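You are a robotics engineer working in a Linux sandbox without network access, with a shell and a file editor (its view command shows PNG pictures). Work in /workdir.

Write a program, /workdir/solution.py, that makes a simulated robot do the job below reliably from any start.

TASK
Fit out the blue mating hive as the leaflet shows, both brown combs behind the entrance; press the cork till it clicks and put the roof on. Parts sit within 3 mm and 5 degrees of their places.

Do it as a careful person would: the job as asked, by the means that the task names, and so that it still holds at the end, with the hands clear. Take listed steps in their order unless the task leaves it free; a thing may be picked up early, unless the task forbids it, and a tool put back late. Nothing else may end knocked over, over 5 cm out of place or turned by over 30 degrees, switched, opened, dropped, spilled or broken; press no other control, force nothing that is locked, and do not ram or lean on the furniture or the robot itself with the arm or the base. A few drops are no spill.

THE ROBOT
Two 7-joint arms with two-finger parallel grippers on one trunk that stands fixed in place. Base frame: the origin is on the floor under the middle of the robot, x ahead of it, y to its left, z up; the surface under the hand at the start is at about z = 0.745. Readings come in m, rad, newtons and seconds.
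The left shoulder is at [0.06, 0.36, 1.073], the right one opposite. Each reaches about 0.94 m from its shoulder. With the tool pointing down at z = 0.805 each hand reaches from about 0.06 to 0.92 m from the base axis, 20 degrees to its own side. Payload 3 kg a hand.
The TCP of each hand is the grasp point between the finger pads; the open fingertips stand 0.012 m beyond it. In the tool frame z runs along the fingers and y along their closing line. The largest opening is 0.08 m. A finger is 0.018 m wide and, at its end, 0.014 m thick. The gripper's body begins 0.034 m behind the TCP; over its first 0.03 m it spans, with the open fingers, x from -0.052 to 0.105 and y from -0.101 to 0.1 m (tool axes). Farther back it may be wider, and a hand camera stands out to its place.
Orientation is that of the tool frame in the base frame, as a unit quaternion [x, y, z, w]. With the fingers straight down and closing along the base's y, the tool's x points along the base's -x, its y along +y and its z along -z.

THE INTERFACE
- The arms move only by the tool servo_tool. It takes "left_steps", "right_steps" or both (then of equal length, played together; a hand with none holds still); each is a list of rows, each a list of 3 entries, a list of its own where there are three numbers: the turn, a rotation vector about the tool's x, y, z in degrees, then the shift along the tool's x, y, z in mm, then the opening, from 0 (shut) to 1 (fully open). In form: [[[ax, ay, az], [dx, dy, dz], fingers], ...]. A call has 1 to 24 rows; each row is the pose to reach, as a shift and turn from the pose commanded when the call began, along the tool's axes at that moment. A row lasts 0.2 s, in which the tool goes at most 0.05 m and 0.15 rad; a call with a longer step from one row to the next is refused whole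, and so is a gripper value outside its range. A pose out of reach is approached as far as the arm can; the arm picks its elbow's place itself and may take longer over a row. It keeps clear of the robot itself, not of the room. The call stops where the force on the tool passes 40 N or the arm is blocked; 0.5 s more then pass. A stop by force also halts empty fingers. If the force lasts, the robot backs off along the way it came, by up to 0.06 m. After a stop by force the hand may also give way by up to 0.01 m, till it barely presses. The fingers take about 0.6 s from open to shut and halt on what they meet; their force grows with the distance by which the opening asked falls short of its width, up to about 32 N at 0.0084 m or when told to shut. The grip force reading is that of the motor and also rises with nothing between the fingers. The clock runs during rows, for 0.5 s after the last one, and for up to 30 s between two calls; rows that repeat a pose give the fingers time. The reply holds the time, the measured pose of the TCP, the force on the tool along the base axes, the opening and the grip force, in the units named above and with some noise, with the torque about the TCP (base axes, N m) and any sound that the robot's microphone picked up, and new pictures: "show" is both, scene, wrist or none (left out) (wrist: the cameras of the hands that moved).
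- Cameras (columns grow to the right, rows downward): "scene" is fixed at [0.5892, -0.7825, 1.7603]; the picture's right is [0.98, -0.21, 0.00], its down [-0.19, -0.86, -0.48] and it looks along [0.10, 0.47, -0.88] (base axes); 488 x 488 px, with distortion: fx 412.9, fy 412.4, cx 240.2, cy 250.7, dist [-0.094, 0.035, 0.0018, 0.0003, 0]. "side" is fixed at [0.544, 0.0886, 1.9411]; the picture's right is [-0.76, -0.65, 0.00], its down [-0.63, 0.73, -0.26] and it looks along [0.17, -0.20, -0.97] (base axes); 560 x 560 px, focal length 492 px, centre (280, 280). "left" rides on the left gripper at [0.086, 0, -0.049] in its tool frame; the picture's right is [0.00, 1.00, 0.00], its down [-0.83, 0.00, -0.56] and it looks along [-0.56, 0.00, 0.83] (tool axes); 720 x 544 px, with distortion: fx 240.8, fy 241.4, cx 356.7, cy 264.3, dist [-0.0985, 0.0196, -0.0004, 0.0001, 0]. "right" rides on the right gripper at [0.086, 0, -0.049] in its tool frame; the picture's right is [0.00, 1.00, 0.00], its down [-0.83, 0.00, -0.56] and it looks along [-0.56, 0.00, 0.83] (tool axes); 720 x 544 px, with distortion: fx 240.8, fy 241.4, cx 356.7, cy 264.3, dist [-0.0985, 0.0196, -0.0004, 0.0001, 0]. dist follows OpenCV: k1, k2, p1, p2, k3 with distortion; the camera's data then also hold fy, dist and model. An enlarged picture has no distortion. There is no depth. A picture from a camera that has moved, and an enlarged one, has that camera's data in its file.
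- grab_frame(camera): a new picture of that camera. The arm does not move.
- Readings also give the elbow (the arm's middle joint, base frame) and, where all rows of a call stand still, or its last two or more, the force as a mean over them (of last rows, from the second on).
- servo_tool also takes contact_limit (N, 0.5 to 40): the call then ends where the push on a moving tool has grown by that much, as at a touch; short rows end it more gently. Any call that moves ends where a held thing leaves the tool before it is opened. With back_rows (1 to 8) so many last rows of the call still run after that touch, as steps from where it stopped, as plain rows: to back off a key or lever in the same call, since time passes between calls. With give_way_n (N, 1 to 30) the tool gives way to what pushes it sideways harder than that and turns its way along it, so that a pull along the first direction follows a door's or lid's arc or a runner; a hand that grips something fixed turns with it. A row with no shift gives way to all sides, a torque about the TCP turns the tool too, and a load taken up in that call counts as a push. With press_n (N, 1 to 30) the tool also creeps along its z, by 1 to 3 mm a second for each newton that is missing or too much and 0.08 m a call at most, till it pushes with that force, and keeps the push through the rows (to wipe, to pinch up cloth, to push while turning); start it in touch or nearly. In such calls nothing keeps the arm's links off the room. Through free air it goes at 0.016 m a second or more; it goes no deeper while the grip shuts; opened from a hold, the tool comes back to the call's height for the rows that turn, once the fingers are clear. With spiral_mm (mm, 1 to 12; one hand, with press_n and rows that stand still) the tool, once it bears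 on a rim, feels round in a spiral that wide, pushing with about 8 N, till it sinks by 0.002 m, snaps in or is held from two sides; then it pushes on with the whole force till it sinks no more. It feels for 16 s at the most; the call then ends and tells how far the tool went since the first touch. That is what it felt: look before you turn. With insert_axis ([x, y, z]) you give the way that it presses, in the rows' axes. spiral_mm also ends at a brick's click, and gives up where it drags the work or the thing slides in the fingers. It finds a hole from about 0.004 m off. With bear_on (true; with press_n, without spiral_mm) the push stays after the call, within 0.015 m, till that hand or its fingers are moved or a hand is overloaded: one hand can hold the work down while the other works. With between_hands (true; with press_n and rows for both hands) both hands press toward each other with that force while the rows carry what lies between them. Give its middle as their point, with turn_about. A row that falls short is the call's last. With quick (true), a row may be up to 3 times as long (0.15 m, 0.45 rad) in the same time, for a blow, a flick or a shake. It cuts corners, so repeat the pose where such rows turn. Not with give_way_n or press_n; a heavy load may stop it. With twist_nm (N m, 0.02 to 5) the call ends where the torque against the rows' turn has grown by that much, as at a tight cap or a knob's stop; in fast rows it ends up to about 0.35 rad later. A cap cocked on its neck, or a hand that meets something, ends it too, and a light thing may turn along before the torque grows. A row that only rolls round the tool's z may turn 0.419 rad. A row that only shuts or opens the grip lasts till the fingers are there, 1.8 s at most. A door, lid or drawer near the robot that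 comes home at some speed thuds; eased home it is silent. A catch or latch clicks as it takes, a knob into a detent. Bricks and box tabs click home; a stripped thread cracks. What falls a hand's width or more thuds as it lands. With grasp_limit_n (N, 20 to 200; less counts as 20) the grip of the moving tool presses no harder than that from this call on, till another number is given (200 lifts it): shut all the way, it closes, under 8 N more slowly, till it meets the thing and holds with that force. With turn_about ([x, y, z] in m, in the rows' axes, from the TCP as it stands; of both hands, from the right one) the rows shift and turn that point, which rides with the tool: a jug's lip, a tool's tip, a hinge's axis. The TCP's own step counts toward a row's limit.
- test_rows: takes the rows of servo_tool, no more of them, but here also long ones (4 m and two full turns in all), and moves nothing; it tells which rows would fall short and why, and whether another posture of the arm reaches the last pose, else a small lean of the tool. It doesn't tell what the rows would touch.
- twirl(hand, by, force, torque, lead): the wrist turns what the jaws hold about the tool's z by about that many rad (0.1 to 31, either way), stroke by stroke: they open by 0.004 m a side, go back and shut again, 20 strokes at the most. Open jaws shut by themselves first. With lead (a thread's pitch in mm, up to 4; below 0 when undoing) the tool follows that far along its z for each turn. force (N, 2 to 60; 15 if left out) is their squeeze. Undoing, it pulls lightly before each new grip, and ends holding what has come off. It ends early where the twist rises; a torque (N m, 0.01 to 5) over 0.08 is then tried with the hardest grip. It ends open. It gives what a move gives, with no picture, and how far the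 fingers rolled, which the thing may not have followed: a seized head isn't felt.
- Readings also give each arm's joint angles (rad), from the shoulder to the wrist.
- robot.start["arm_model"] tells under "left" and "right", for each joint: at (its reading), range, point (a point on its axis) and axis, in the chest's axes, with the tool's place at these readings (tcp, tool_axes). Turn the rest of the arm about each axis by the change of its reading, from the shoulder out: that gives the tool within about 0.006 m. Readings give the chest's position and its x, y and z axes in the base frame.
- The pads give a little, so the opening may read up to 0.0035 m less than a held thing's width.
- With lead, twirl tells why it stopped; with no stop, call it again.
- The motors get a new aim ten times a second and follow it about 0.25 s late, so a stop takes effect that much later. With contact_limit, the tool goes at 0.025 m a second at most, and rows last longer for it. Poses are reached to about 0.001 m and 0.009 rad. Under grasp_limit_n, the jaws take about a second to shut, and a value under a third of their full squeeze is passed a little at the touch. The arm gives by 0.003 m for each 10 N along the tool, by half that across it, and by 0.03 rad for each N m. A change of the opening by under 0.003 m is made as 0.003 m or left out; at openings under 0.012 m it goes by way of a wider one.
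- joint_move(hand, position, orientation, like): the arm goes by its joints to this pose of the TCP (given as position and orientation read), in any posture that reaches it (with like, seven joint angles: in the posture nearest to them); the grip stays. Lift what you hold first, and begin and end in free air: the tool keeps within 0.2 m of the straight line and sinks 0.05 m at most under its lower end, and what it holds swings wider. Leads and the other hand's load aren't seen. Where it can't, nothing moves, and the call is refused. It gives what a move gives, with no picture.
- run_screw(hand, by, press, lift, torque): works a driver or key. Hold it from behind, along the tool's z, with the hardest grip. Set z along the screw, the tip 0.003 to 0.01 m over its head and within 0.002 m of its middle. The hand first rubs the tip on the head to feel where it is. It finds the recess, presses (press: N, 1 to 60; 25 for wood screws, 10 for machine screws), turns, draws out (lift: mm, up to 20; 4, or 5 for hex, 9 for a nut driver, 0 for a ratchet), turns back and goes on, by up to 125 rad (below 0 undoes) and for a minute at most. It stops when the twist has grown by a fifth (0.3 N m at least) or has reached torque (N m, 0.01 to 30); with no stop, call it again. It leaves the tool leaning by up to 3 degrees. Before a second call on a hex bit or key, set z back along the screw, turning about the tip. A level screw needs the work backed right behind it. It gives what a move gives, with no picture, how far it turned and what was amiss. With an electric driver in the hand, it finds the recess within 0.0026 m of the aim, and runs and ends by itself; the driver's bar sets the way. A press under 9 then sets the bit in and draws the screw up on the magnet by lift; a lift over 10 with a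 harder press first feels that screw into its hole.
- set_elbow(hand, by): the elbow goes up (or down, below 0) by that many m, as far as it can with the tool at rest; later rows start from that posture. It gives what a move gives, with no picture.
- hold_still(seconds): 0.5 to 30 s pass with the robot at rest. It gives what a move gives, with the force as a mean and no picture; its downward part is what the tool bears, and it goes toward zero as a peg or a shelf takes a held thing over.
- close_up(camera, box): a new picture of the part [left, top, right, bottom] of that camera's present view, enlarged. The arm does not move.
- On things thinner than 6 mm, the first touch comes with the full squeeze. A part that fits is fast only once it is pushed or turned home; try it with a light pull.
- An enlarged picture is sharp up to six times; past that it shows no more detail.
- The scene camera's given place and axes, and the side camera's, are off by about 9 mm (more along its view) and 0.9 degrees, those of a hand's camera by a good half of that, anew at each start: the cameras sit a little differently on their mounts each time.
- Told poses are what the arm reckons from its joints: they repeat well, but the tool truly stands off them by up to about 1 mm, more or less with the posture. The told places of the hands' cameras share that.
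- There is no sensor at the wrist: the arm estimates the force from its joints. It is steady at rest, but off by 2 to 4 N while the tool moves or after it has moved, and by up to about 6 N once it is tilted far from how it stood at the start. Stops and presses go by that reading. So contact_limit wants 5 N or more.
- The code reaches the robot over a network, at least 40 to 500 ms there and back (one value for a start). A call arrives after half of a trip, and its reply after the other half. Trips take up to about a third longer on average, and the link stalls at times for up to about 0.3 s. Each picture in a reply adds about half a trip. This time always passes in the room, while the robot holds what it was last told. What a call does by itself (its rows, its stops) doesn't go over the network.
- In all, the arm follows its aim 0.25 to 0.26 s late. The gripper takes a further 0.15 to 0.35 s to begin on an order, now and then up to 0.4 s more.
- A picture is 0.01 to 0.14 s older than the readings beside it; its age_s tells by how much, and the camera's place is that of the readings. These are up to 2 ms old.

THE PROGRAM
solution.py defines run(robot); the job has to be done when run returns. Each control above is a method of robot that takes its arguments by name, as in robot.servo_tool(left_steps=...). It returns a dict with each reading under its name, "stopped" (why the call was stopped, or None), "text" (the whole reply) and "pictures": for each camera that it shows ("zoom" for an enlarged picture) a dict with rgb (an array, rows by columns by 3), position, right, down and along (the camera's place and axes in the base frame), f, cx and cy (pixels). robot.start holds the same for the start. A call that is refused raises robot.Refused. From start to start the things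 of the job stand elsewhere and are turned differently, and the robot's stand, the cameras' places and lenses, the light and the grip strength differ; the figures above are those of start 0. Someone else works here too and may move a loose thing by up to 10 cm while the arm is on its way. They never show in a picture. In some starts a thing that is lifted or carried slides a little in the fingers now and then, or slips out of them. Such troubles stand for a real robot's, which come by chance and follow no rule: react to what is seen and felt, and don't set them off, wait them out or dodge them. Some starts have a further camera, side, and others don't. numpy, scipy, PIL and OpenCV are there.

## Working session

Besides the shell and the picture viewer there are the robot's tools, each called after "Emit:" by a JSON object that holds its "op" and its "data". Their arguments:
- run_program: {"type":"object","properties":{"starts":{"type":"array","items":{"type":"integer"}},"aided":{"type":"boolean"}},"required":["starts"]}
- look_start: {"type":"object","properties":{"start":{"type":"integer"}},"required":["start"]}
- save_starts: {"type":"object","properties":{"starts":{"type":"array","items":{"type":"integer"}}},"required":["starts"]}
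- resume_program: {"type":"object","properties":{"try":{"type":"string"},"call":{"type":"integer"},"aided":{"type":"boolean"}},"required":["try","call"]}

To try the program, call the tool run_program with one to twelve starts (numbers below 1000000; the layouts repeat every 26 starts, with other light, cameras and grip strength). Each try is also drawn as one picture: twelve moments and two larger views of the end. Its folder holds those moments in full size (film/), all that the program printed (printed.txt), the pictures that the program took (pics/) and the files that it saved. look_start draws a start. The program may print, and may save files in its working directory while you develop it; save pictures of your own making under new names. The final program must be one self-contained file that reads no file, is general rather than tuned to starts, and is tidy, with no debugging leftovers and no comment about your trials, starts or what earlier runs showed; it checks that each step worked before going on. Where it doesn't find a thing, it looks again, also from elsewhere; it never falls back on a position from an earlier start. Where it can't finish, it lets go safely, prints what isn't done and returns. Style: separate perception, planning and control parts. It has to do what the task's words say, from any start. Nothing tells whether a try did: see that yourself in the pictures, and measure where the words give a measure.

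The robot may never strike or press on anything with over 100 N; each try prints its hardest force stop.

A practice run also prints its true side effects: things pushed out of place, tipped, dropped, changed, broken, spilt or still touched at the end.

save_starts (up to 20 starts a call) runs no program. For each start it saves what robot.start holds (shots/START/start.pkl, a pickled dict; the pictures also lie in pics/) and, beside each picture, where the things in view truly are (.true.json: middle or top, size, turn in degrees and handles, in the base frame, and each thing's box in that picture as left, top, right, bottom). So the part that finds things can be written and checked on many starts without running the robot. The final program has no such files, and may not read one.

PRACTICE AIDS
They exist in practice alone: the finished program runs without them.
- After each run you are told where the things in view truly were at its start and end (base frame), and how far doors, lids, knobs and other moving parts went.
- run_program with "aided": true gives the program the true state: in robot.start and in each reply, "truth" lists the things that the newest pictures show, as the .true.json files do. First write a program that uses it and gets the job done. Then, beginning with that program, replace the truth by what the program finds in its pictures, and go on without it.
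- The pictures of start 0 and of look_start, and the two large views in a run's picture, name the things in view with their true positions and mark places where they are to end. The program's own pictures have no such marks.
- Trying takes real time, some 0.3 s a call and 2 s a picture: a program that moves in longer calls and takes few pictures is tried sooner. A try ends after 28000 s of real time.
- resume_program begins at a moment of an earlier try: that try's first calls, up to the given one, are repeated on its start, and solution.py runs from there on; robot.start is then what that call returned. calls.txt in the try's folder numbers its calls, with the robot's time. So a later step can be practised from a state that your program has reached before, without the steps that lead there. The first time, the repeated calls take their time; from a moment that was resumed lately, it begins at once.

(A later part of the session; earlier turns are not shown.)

View /workdir/v/m.png

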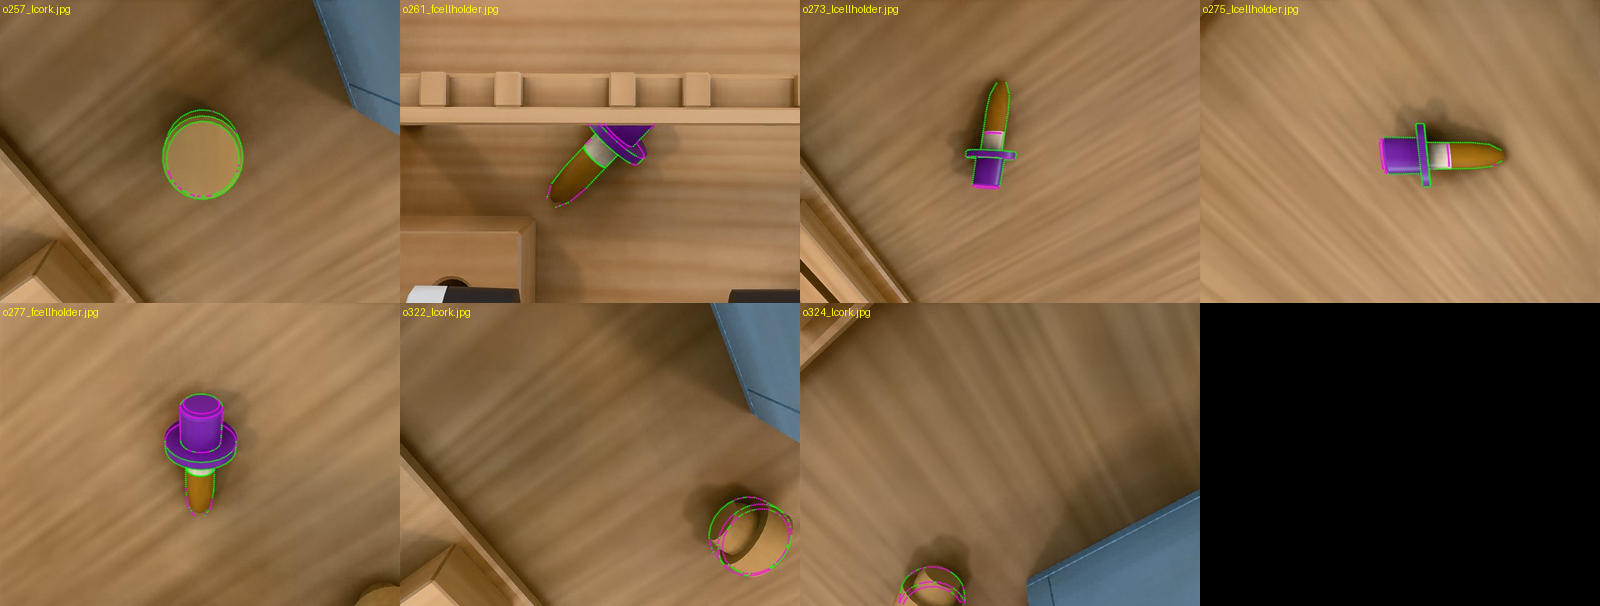

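```bash
cd /workdir && ls && wc -l src/* && cat src/a_geometry.py src/b_models.py
```

```text
base.py
br.sh
build.py
dev.py
ed.py
f2.py
f3.py
f4.py
f5.py
f6.py
f7.py
f_hive.py
mk.py
mkres.py
pics
pr.sh
runs
s1.py
s2.py
s3.py
s4.py
s5.py
shots
solution.py
src
start0
t1.py
t10.py
t11.py
t12.py
t13.py
t14.py
t15.py
t16.py
t17.py
t2.py
t3.py
t4.py
t5.py
t6.py
t7.py
t8.py
t9.py
t_all.py
t_log.py
t_only.py
t_res.py
t_survey.py
tools_ba.py
tools_mont.py
tools_rect.py
tools_truth.py
v
   234 src/a_geometry.py
   252 src/b_models.py
   285 src/c_fitting.py
   223 src/d_finding.py
   228 src/e_world.py
   117 src/f_kinematics.py
   158 src/g1_room.py
   202 src/g2_grasps.py
    93 src/g3_pushes.py
   109 src/g4_tight.py
   134 src/h_arm.py
   193 src/i_mover.py
   159 src/j_skills.py
   158 src/k_job.py
  2545 total
import functools
import itertools
from dataclasses import dataclass, field, replace

import cv2
import numpy as np
from scipy import ndimage
from scipy.spatial import ConvexHull
from scipy.spatial.transform import Rotation

# ======================================================================================
# Geometry: rigid poses (4 x 4, metres) and solids made of convex pieces
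# ======================================================================================

MM = 0.001
DEG = np.pi / 180
EX, EY, EZ = np.eye(3)


def pose(rotation=None, position=(0, 0, 0)):
    result = np.eye(4)
    if rotation is not None:
        result[:3, :3] = rotation
    result[:3, 3] = position
    return result


def shift(x=0.0, y=0.0, z=0.0):
    return pose(None, (x, y, z))


def rot(axis, angle=1.0):
    return Rotation.from_rotvec(np.asarray(axis, float) * angle).as_matrix()


def rotvec(rotation):
    return Rotation.from_matrix(rotation[:3, :3]).as_rotvec()


def inverse(frame):
    return pose(frame[:3, :3].T, -frame[:3, :3].T @ frame[:3, 3])


def apply(frame, points):
    return np.asarray(points) @ frame[:3, :3].T + frame[:3, 3]


def apply_all(frames, points):
    return points @ frames[:, :3, :3].transpose(0, 2, 1) + frames[:, None, :3, 3]


def moved(frame, offset):
    return pose(frame[:3, :3], frame[:3, 3] + offset)


def unit(vector):
    vector = np.asarray(vector, float)
    return vector / np.maximum(np.linalg.norm(vector, axis=-1, keepdims=True), 1e-12)


def norm(vector):
    return float(np.linalg.norm(vector))


def angle_between(first, second):
    """The angle of the turn that takes one pose's axes into the other's."""
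    return float(np.arccos(np.clip((np.sum(first[:3, :3] * second[:3, :3]) - 1) / 2, -1, 1)))


def distance(first, second):
    return norm(first[:3, 3] - second[:3, 3])


def tilt_of(frame):
    return float(np.arccos(np.clip(frame[2, 2], -1, 1)))


def yaw_of(frame):
    return float(np.arctan2(frame[1, 0] - frame[0, 1], frame[0, 0] + frame[1, 1]))


def upright(x, y, z, yaw):
    return pose(rot(EZ, yaw), (x, y, z))


def align(first, second):
    """The smallest rotation that takes one direction into another."""
    first, second = unit(first), unit(second)
    axis = np.cross(first, second)
    if norm(axis) < 1e-9:
        if first @ second > 0:
            return np.eye(3)
        axis = np.cross(first, EX if abs(first[0]) < 0.9 else EY)
    return rot(unit(axis), np.arccos(np.clip(first @ second, -1, 1)))


def between(first, second, share):
    turn = rotvec(first[:3, :3].T @ second[:3, :3])
    return pose(first[:3, :3] @ rot(turn, share), first[:3, 3] + share * (second[:3, 3] - first[:3, 3]))


class Piece:
    """A convex solid: the hull of points given in millimetres."""

    def __init__(self, points, material):
        self.points = np.asarray(points, float) * MM
        self.material = material
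        hull = ConvexHull(self.points)
        planes, face_of = [], []
        for equation in hull.equations:
            same = [k for k, plane in enumerate(planes) if np.abs(plane - equation).max() < 1e-6]
            face_of.append(same[0] if same else len(planes))
            if not same:
                planes.append(equation)
        self.normals, self.offsets = np.array(planes)[:, :3], -np.array(planes)[:, 3]
        edges = [(*np.delete(corners, k), face_of[facet], face_of[other])
                 for facet, corners in enumerate(hull.simplices)
                 for k, other in enumerate(hull.neighbors[facet]) if face_of[facet] < face_of[other]]
        self.edges, self.triangles = np.array(edges), hull.simplices
        self.centre = (self.points.min(0) + self.points.max(0)) / 2
        self.radius = np.linalg.norm(self.points - self.centre, axis=1).max()


class Solid:
    """A union of convex pieces."""

    def __init__(self, pieces):
        self.pieces = list(pieces)
        self.points = np.vstack([piece.points for piece in self.pieces])
        self.low, self.high = self.points.min(0), self.points.max(0)
        self.centre = (self.low + self.high) / 2
        self.radius = np.linalg.norm(self.points - self.centre, axis=1).max()
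        first = np.cumsum([0] + [len(piece.points) for piece in self.pieces])
        self.edge_ends = np.vstack([piece.edges[:, :2] + at for piece, at in zip(self.pieces, first)])
        self.edge_normals = np.vstack([piece.normals[piece.edges[:, 2:]] for piece in self.pieces])
        self.piece_centres = np.array([piece.centre for piece in self.pieces])
        self.piece_radii = np.array([piece.radius for piece in self.pieces])

    @functools.lru_cache(maxsize=None)
    def skin(self, spacing):
        """Points all over the surface."""
        points = []
        for piece in self.pieces:
            for corners in piece.points[piece.triangles]:
                count = int(np.linalg.norm(corners - np.roll(corners, 1, 0), axis=1).max() / spacing * 1.5) + 1
                first, second = np.triu_indices(count + 1)
                points.append(np.column_stack([first, second - first, count - second]) @ corners / count)
        points = np.vstack(points)
        outermost = np.argsort(-np.linalg.norm(points - self.centre, axis=1))
        cells = np.round(points[outermost] / spacing)
        return points[outermost[np.unique(cells, axis=0, return_index=True)[1]]]

    def gaps(self, points, reach):
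        """How far each point (in the solid's frame) stands off it, up to reach."""
        flat = points.reshape(-1, 3)
        result = np.full(len(flat), reach)
        near = np.flatnonzero(np.all((flat > self.low - reach) & (flat < self.high + reach), axis=1))
        for piece in self.pieces if len(near) else ():
            result[near] = np.minimum(result[near], (flat[near] @ piece.normals.T - piece.offsets).max(1))
        return result.reshape(points.shape[:-1])


@dataclass(eq=False)
class Body:
    """A solid at a pose."""
    name: str
    solid: Solid
    pose: np.ndarray

    @property
    def middle(self):
        return apply(self.pose, self.solid.centre)

    @property
    def corners(self):
        return apply(self.pose, self.solid.points)

    def at(self, new_pose):
        return Body(self.name, self.solid, new_pose)


def cast(origin, directions, bodies):
    """First hits of unit rays: their length, the normal and material there, and the body's index."""
    count = len(directions)
    length, normal = np.full(count, np.inf), np.zeros((count, 3))
    material, owner = np.full(count, "", object), np.full(count, -1)
    for index, body in enumerate(bodies):
        turn = body.pose[:3, :3]
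        start, ways = (origin - body.pose[:3, 3]) @ turn, directions @ turn
        offsets = body.solid.piece_centres - start
        passing = (offsets ** 2).sum(1) - (ways @ offsets.T) ** 2 < body.solid.piece_radii ** 2
        for k in np.flatnonzero(passing.any(0)):
            piece, rays = body.solid.pieces[k], np.flatnonzero(passing[:, k])
            slope = ways[rays] @ piece.normals.T
            slope[np.abs(slope) < 1e-12] = 1e-12
            crossing = (piece.offsets - piece.normals @ start) / slope
            entries = np.where(slope < 0, crossing, -np.inf)
            face, entry = entries.argmax(1), entries.max(1)
            hit = (entry < np.where(slope > 0, crossing, np.inf).min(1)) & (entry > 0) & (entry < length[rays])
            rays = rays[hit]
            length[rays], normal[rays] = entry[hit], piece.normals[face[hit]] @ turn.T
            material[rays], owner[rays] = piece.material, index
    return length, normal, material, owner


def box(xs, ys, zs, material):
    return Piece(list(itertools.product(xs, ys, zs)), material)


def bevelled(xs, ys, zs, bevel, material):
    """A box with all its edges cut off."""
    spans = [sorted(span) for span in (xs, ys, zs)]
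    inner = [(low + bevel, high - bevel) for low, high in spans]
    return Piece([point for axis in range(3)
                  for point in itertools.product(*[(spans if k == axis else inner)[k] for k in range(3)])], material)


def rounded(xs, ys, zs, radius, material):
    """A box with all its edges rounded."""
    steps = np.arange(5) * np.pi / 8
    octant = np.array([EZ] + [rot(EZ, around) @ rot(EY, down) @ EZ for down in steps[1:] for around in steps])
    middle, half = np.mean([xs, ys, zs], axis=1), np.ptp([xs, ys, zs], axis=1) / 2
    return Piece(np.vstack([middle + signs * (half - radius + radius * octant)
                            for signs in itertools.product((-1, 1), repeat=3)]), material)


def prism(profile_xz, ys, material):
    return Piece([(x, y, z) for x, z in profile_xz for y in ys], material)


def turned(profile_rz, material, centre=(0, 0), sides=24):
    angles = np.arange(sides) * 2 * np.pi / sides
    return Piece([(centre[0] + r * np.cos(a), centre[1] + r * np.sin(a), z)
                  for r, z in profile_rz for a in angles], material)
# ======================================================================================
# Models: the things of the job and the gripper (millimetres, origin at the bottom's middle)
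# ======================================================================================

TABLE = 0.745
BOARD = 12 * MM
ROUND = 24          # turns about its axis that stand for a round thing's


@dataclass
class Colour:
    """A hue, and the saturations and brightnesses from which a pixel begins to count and counts fully."""
    hue: float
    spread: float
    saturation: tuple
    brightness: tuple = (8, 20)
    stands_out: bool = True     # from the wood around it


COLOURS = {
    "blue": Colour(205, 28, (0.10, 0.22)),
    "red": Colour(6, 11, (0.55, 0.72)),
    "purple": Colour(280, 28, (0.30, 0.45)),
    "green": Colour(118, 38, (0.30, 0.45)),
    "yellow": Colour(47, 9, (0.58, 0.70)),
    "orange": Colour(27, 11, (0.62, 0.96), (30, 55)),
    "white": Colour(0, 400, (0.52, 0.20), (50, 90), False),
    "brown": Colour(25, 16, (0.15, 0.35), (175, 140), False),
}

DELICATE = ("wax",)

SLOTS_X = (-95, -63, -31, 1, 33)
EXCLUDER_X, FEEDER_X, ENTRANCE_X = 52, 85, -47
RACK_X, RACK_Y = (-63, -20, 23, 66, 109), 65


def hive_solid():
    pieces = [box((-119, 119), (-59.7, 59.7), (0, 8), "blue"),
              box((ENTRANCE_X - 40, ENTRANCE_X + 40), (-85, -59.7), (1.5, 7.7), "blue")]
    gaps = [(x - 9.7, x + 9.7) for x in SLOTS_X] + [(EXCLUDER_X - 2.7, EXCLUDER_X + 2.7)]
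    ends = [-111.5, *itertools.chain(*gaps), 111.5]
    for side in (-1, 1):
        pieces += [box((-119, 119), (side * 48, side * 59.7), (0, 81.7), "blue"),
                   box((-119, 119), (side * 55, side * 59.7), (0, 100), "blue"),
                   box((side * 111.5, side * 119), (-59.7, 59.7), (0, 94.5), "blue"),
                   box((side * 114.4, side * 119), (-59.7, 59.7), (0, 100), "blue"),
                   box((ENTRANCE_X + side * 21, ENTRANCE_X + side * 25.8), (-68, -59.7), (7.7, 39.2), "steel"),
                   box((ENTRANCE_X + side * 15, ENTRANCE_X + side * 21), (-68, -64.7), (7.7, 39.2), "steel")]
        pieces += [box((EXCLUDER_X + way * 2.7, EXCLUDER_X + way * 6.3), (side * 42, side * 48), (8, 85.2), "wood")
                   for way in (-1, 1)]
        for start, end in zip(ends[::2], ends[1::2]):
            tops = (start + 2 * (start > ends[0]), end - 2 * (end < ends[-1]))
            profile = [*itertools.product((start, end), (81.7, 90.4)), *((x, 94.5) for x in tops)]
            pieces.append(prism(profile, (side * 48, side * 55), "wood"))
    return Solid(pieces)


def feeder_solid():
    pieces = [box((-22, 22), (-43.6, 43.6), (0, 3), "orange")]
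    for side in (-1, 1):
        pieces += [box((side * 22, side * 25), (-46.4, 46.4), (0, 83.6), "orange"),
                   box((-22, 22), (side * 43.6, side * 46.4), (0, 83.6), "orange")]
    return Solid(pieces)


def frame_solid(colour, comb_half):
    pieces = [box((-9, 9), (-53.5, 53.5), (66, 78), colour), box((-6, 6), (-44, 44), (0, 4), colour),
              box((-comb_half, comb_half), (-39.5, 39.5), (4, 66), colour)]
    return Solid(pieces + [box((-6, 6), (side * 39.5, side * 44), (0, 66), colour) for side in (-1, 1)])


def cover_solid():
    holes = [turned([(radius, 5), (radius, 6.02)], "hole", (x, 0)) for x, radius in ((ENTRANCE_X, 6.1), (FEEDER_X, 11))]
    return Solid([box((-113, 113), (-53.5, 53.5), (0, 6), "amber"),
                  bevelled((-10, 45), (-7, 7), (5.9, 20), 2, "handle"), *holes])


def frame_board_solid():
    pieces = [box((-140, 140), (-135, 135), (0, 12), "wood"),
              box((-115.5, -49.5), (-122.5, -92.5), (12, 27), "wood"),
              box((-103.5, -61.5), (-110, -105), (26, 27.02), "hole"),
              box((-132, -34), (-64.5, -25.5), (12, 46), "wood"),
              turned([(6.1, 45), (6.1, 46.02)], "hole", (-54.5, -45)),
              box((-130, -102), (RACK_Y - 55, RACK_Y + 55), (12, 35), "wood")]
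    for side in (-1, 1):
        rail = (RACK_Y + side * 48, RACK_Y + side * 58)
        pieces += [box((-84, 131), rail, (74, 86), "wood"),
                   box((-84, 131), (RACK_Y + side * 55, RACK_Y + side * 58), (86, 90), "wood"),
                   box((-84, -74), rail, (12, 74), "wood"), box((121, 131), rail, (12, 74), "wood")]
    return Solid(pieces)


@functools.lru_cache(maxsize=None)
def finger_solid(opening_mm):
    pieces = []
    for side in (-1, 1):
        def across(*ys):
            return [side * (opening_mm / 2 + y) for y in ys]
        pieces += [prism([(x * half, z) for half, z in ((9.3, -7.5), (9.3, 9), (6.5, 11.8)) for x in (-1, 1)],
                         across(0, 15.3), "robot"),
                   Piece([(x * half, y, z) for half, ys, z in ((9.5, (1, 16), -7), (11, (12, 27), -23))
                          for x in (-1, 1) for y in across(*ys)], "robot"),
                   box((-11, 11), across(10, 27), (-36, -23), "robot")]
    return Solid(pieces)


PALM = Solid([
    Piece([(x * half, y, z) for half, z in ((21, -34), (31, -65), (31, -112)) for x in (-1, 1) for y in (-102, 102)],
          "robot"),
    box((-53, -20), (-14, 14), (-84, -46), "robot"),
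    Piece([(x, y, z) for x, z in ((76, -51), (112, -51), (112, -85), (30, -105), (30, -85)) for y in (-15, 15)],
          "lens"),
    box((-25, 25), (-105, 95), (-160, -112), "robot"),
    turned([(48, -112), (55, -260)], "robot", sides=12)])


def gripper_solid(opening):
    pieces = [piece for piece in PALM.pieces if piece.material == "robot"]
    return Solid([*finger_solid(round(opening / MM)).pieces, *pieces])


@dataclass
class Site:
    """A place where the pads can hold a thing: its middle, the closing line, the width and a cost."""
    point: tuple
    closing: np.ndarray
    width: float
    cost: float = 0.0
    play: float = 9.0       # how much wider the jaws come
    step: float = 15.0      # degrees between the sides from which they may come


@dataclass(eq=False)
class Kind:
    solid: Solid
    colour: str = None      # by which it can be found in any pose
    spins: int = 1          # equal turns about z that leave it, and its sites, as they were
    sites: list = ()
    rests: tuple = (EZ,)    # its own directions that may point up when it is set down
    flats: tuple = (EZ,)    # those that point up where it shows level faces to find it by
    on_table: bool = False  # always stands upright on the bare table
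    lid: bool = False       # hides its seat from the camera
    flips: bool = False     # is the same upside down
    squeeze: float = 200    # the hardest grip that it may be given, in N

    @property
    def least_support(self):
        """How well pictures have to bear it out; the plain outline of a lid is easily met by chance."""
        return 0.62 if self.lid else 0.38


def frame_kind(colour, comb_half):
    sites = [Site((0, 0, 72), EX, 18), Site((0, 25, 72), EX, 18, 1.5), Site((0, 54, 72), EZ, 12, 3)]
    return Kind(frame_solid(colour, comb_half), colour, 2, sites, rests=(), flats=(EX,))


BROWN_COMB, YELLOW_FRAME = frame_kind("brown", 8.5), frame_kind("yellow", 1)

KINDS = {
    "hive": Kind(hive_solid(), on_table=True, rests=(), sites=[
        site for side in (-1, 1) for site in (*(Site((x, side * 53.85, 91), EY, 11.7) for x in (-79, -15, 17)),
                                              Site((side * 115.25, 0, 89), EX, 7.5, 1),
                                              Site((0, side * 57.35, 99), EY, 4.7, 2))]),
    "frame board": Kind(frame_board_solid(), on_table=True),
    "roof board": Kind(Solid([box((-135, 135), (-145, 145), (0, 12), "wood")]), spins=2, on_table=True),
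    "feeder": Kind(feeder_solid(), "orange", 2, [
        Site((23.5, 0, 77), EX, 3), Site((0, 45, 77), EY, 3, 1),
        *(Site((0, y, z), EX, 50, 1) for y in (0, 32) for z in (12, 42, 74))]),
    "fondant": Kind(Solid([rounded((-17.7, 17.7), (-39, 39), (0, 66), 5, "white")]), "white", 2, [
        Site((0, 0, 58), EX, 36), Site((0, 29, 33), EX, 36, 1), Site((7, 0, 33), EZ, 66, 1),
        *(Site((0, y, 54), EX, 36, 1) for y in (-29, 29))], rests=(EZ, EY), flips=True, squeeze=20),
    "excluder": Kind(Solid([box((-2, 2), (-47, 47), (0, 84), "green")]), "green", 2, [
        Site((0, 0, 76), EX, 4), *(Site((0, 40, z), EX, 4, 2) for z in (42, 76))], rests=(), flats=(), flips=True),
    "brown comb 1": BROWN_COMB, "brown comb 2": BROWN_COMB,
    "yellow frame 1": YELLOW_FRAME, "yellow frame 2": YELLOW_FRAME, "yellow frame 3": YELLOW_FRAME,
    "gate": Kind(Solid([box((-20, 20), (-2, 2), (0, 52), "red"), bevelled((-8, 8), (-19, -1.9), (36, 52), 2, "red")]),
                 "red", 1, [Site((0, -12.5, 45), EX, 16), Site((0, 0, 8), EY, 4, 1),
                            *(Site((0, 0, z), EX, 40, 0.5) for z in (12, 28, 42)),
                            *(Site((x, 0, 18), EY, 4, 1) for x in (-13, 13)),
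                            *(Site((x, 0, 26), EZ, 52, 1.5) for x in (-13, 13))],
                 rests=(-EY, EY, rot(EX, -65 * DEG) @ EZ), flats=()),
    "inner cover": Kind(cover_solid(), sites=[Site((1, 0, 14), EY, 14), Site((18, 0, 14), EY, 14, 1)], lid=True),
    "cell holder": Kind(Solid([turned([(2, 0), (4.3, 5), (5, 12), (5, 22)], "wax"), turned([(5, 22), (5, 30)], "cup"),
                               turned([(11.8, 30), (11.8, 33)], "purple"),
                               turned([(6.7, 33), (6.7, 46), (5.7, 47)], "purple")]), "purple", ROUND,
                        [Site((0, 0, 41), EX, 13.4, step=7.5), Site((0, 0, 41), EX, 13.4, 2, 4.6, 7.5),
                         Site((0, 0, 31.5), EX, 23.6, 3)], rests=(rot(EY, 74 * DEG) @ EZ,), flats=()),
    "cork": Kind(Solid([turned([(8.7, 0), (10.2, 5), (10.2, 11)], "cork"),
                        turned([(14.9, 11), (14.9, 24.5), (13.4, 26)], "cork")]), None, ROUND,
                 [Site((0, 0, 19), EX, 29.8), Site((0, 0, 5), EX, 20.4, 2)], flats=(EZ, -EZ)),
    "roof": Kind(Solid([box((-127.2, 127.2), (-68, 68), (0, 43), "grey"), box((-128, 128), (-69, 69), (43, 44), "tin"),
                        bevelled((-45, 45), (-8, 8), (43.9, 63), 3, "handle")]), None, 2,
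                 [Site((0, 0, 53), EY, 16), Site((18, 0, 53), EY, 16, 1.5)], lid=True),
}


@dataclass(eq=False)
class Place:
    """Where a part goes: what it goes into (None for the open table) and its pose there."""
    base: str
    seat: np.ndarray
    entry: float = 0.0      # how far above its seat the part meets the narrowest spot
    drop: float = 2 * MM    # how far it may slide into its seat by itself


def place(base, position_mm, entry_mm, drop_mm, turn=None):
    return Place(base, pose(turn, np.multiply(position_mm, MM)), entry_mm * MM, drop_mm * MM)


# The leaflet's steps.
LEAFLET = {
    "feeder": place("hive", (FEEDER_X, 0, 8), 86.5, 4),
    "fondant": place("feeder", (0, 0, 3), 81, 45),
    "excluder": place("hive", (EXCLUDER_X, 0, 8), 77.2, 18),
    "brown comb 1": place("hive", (SLOTS_X[1], 0, 16), 18, 19),
    "brown comb 2": place("hive", (SLOTS_X[2], 0, 16), 18, 19),
    "yellow frame 1": place("hive", (SLOTS_X[0], 0, 16), 18, 19),
    "yellow frame 2": place("hive", (SLOTS_X[3], 0, 16), 18, 19),
    "yellow frame 3": place("hive", (SLOTS_X[4], 0, 16), 18, 19),
    "gate": place("hive", (ENTRANCE_X, -62, 8), 31.2, 16),
    "inner cover": place("hive", (0, 0, 94.5), 5.5, 2),
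    "cell holder": place("inner cover", (ENTRANCE_X, 0, -24), 30, 10),
    "cork": place("inner cover", (FEEDER_X, 0, -5), 11, 2),
    "roof": place("hive", (0, 0, 85), 15, 2),
}

# The stands on the frame board: the parts are looked for there first, and can be put there to take a new grip.
RACK = [place("frame board", (x, RACK_Y, 20), 70, 4) for x in RACK_X]
STANDS = {
    KINDS["excluder"]: [place("frame board", (-116, RACK_Y, 12), 23, 4)],
    BROWN_COMB: RACK,
    YELLOW_FRAME: RACK,
    KINDS["gate"]: [place("frame board", (-82.5, -107.5, 12), 15, 8, rot(EZ, turn)) for turn in (0, np.pi)],
    KINDS["cell holder"]: [place("frame board", (-54.5, -45, 16), 30, 10)],
    KINDS["cork"]: [place("frame board", (-111, -45, 35), 11, 4)],
}


def body_of(name, at):
    return Body(name, KINDS[name].solid, at)


def twins_of(name, at):
    """All poses in which the thing looks and works as it does at this one."""
    count = KINDS[name].spins
    if count == ROUND:
        level = np.cross(at[:3, 2], EZ) if np.sin(tilt_of(at)) > 0.2 else np.cross(EY, at[:3, 2])
        at = pose(np.column_stack([unit(level), np.cross(at[:3, 2], unit(level)), at[:3, 2]]), at[:3, 3])
    overturned = pose(rot(EX, np.pi), EZ * KINDS[name].solid.high[2])
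    return np.array([at @ pose(rot(EZ, 2 * np.pi * k / count)) @ flip
                     for flip in (np.eye(4), overturned)[:1 + KINDS[name].flips] for k in range(count)])
```

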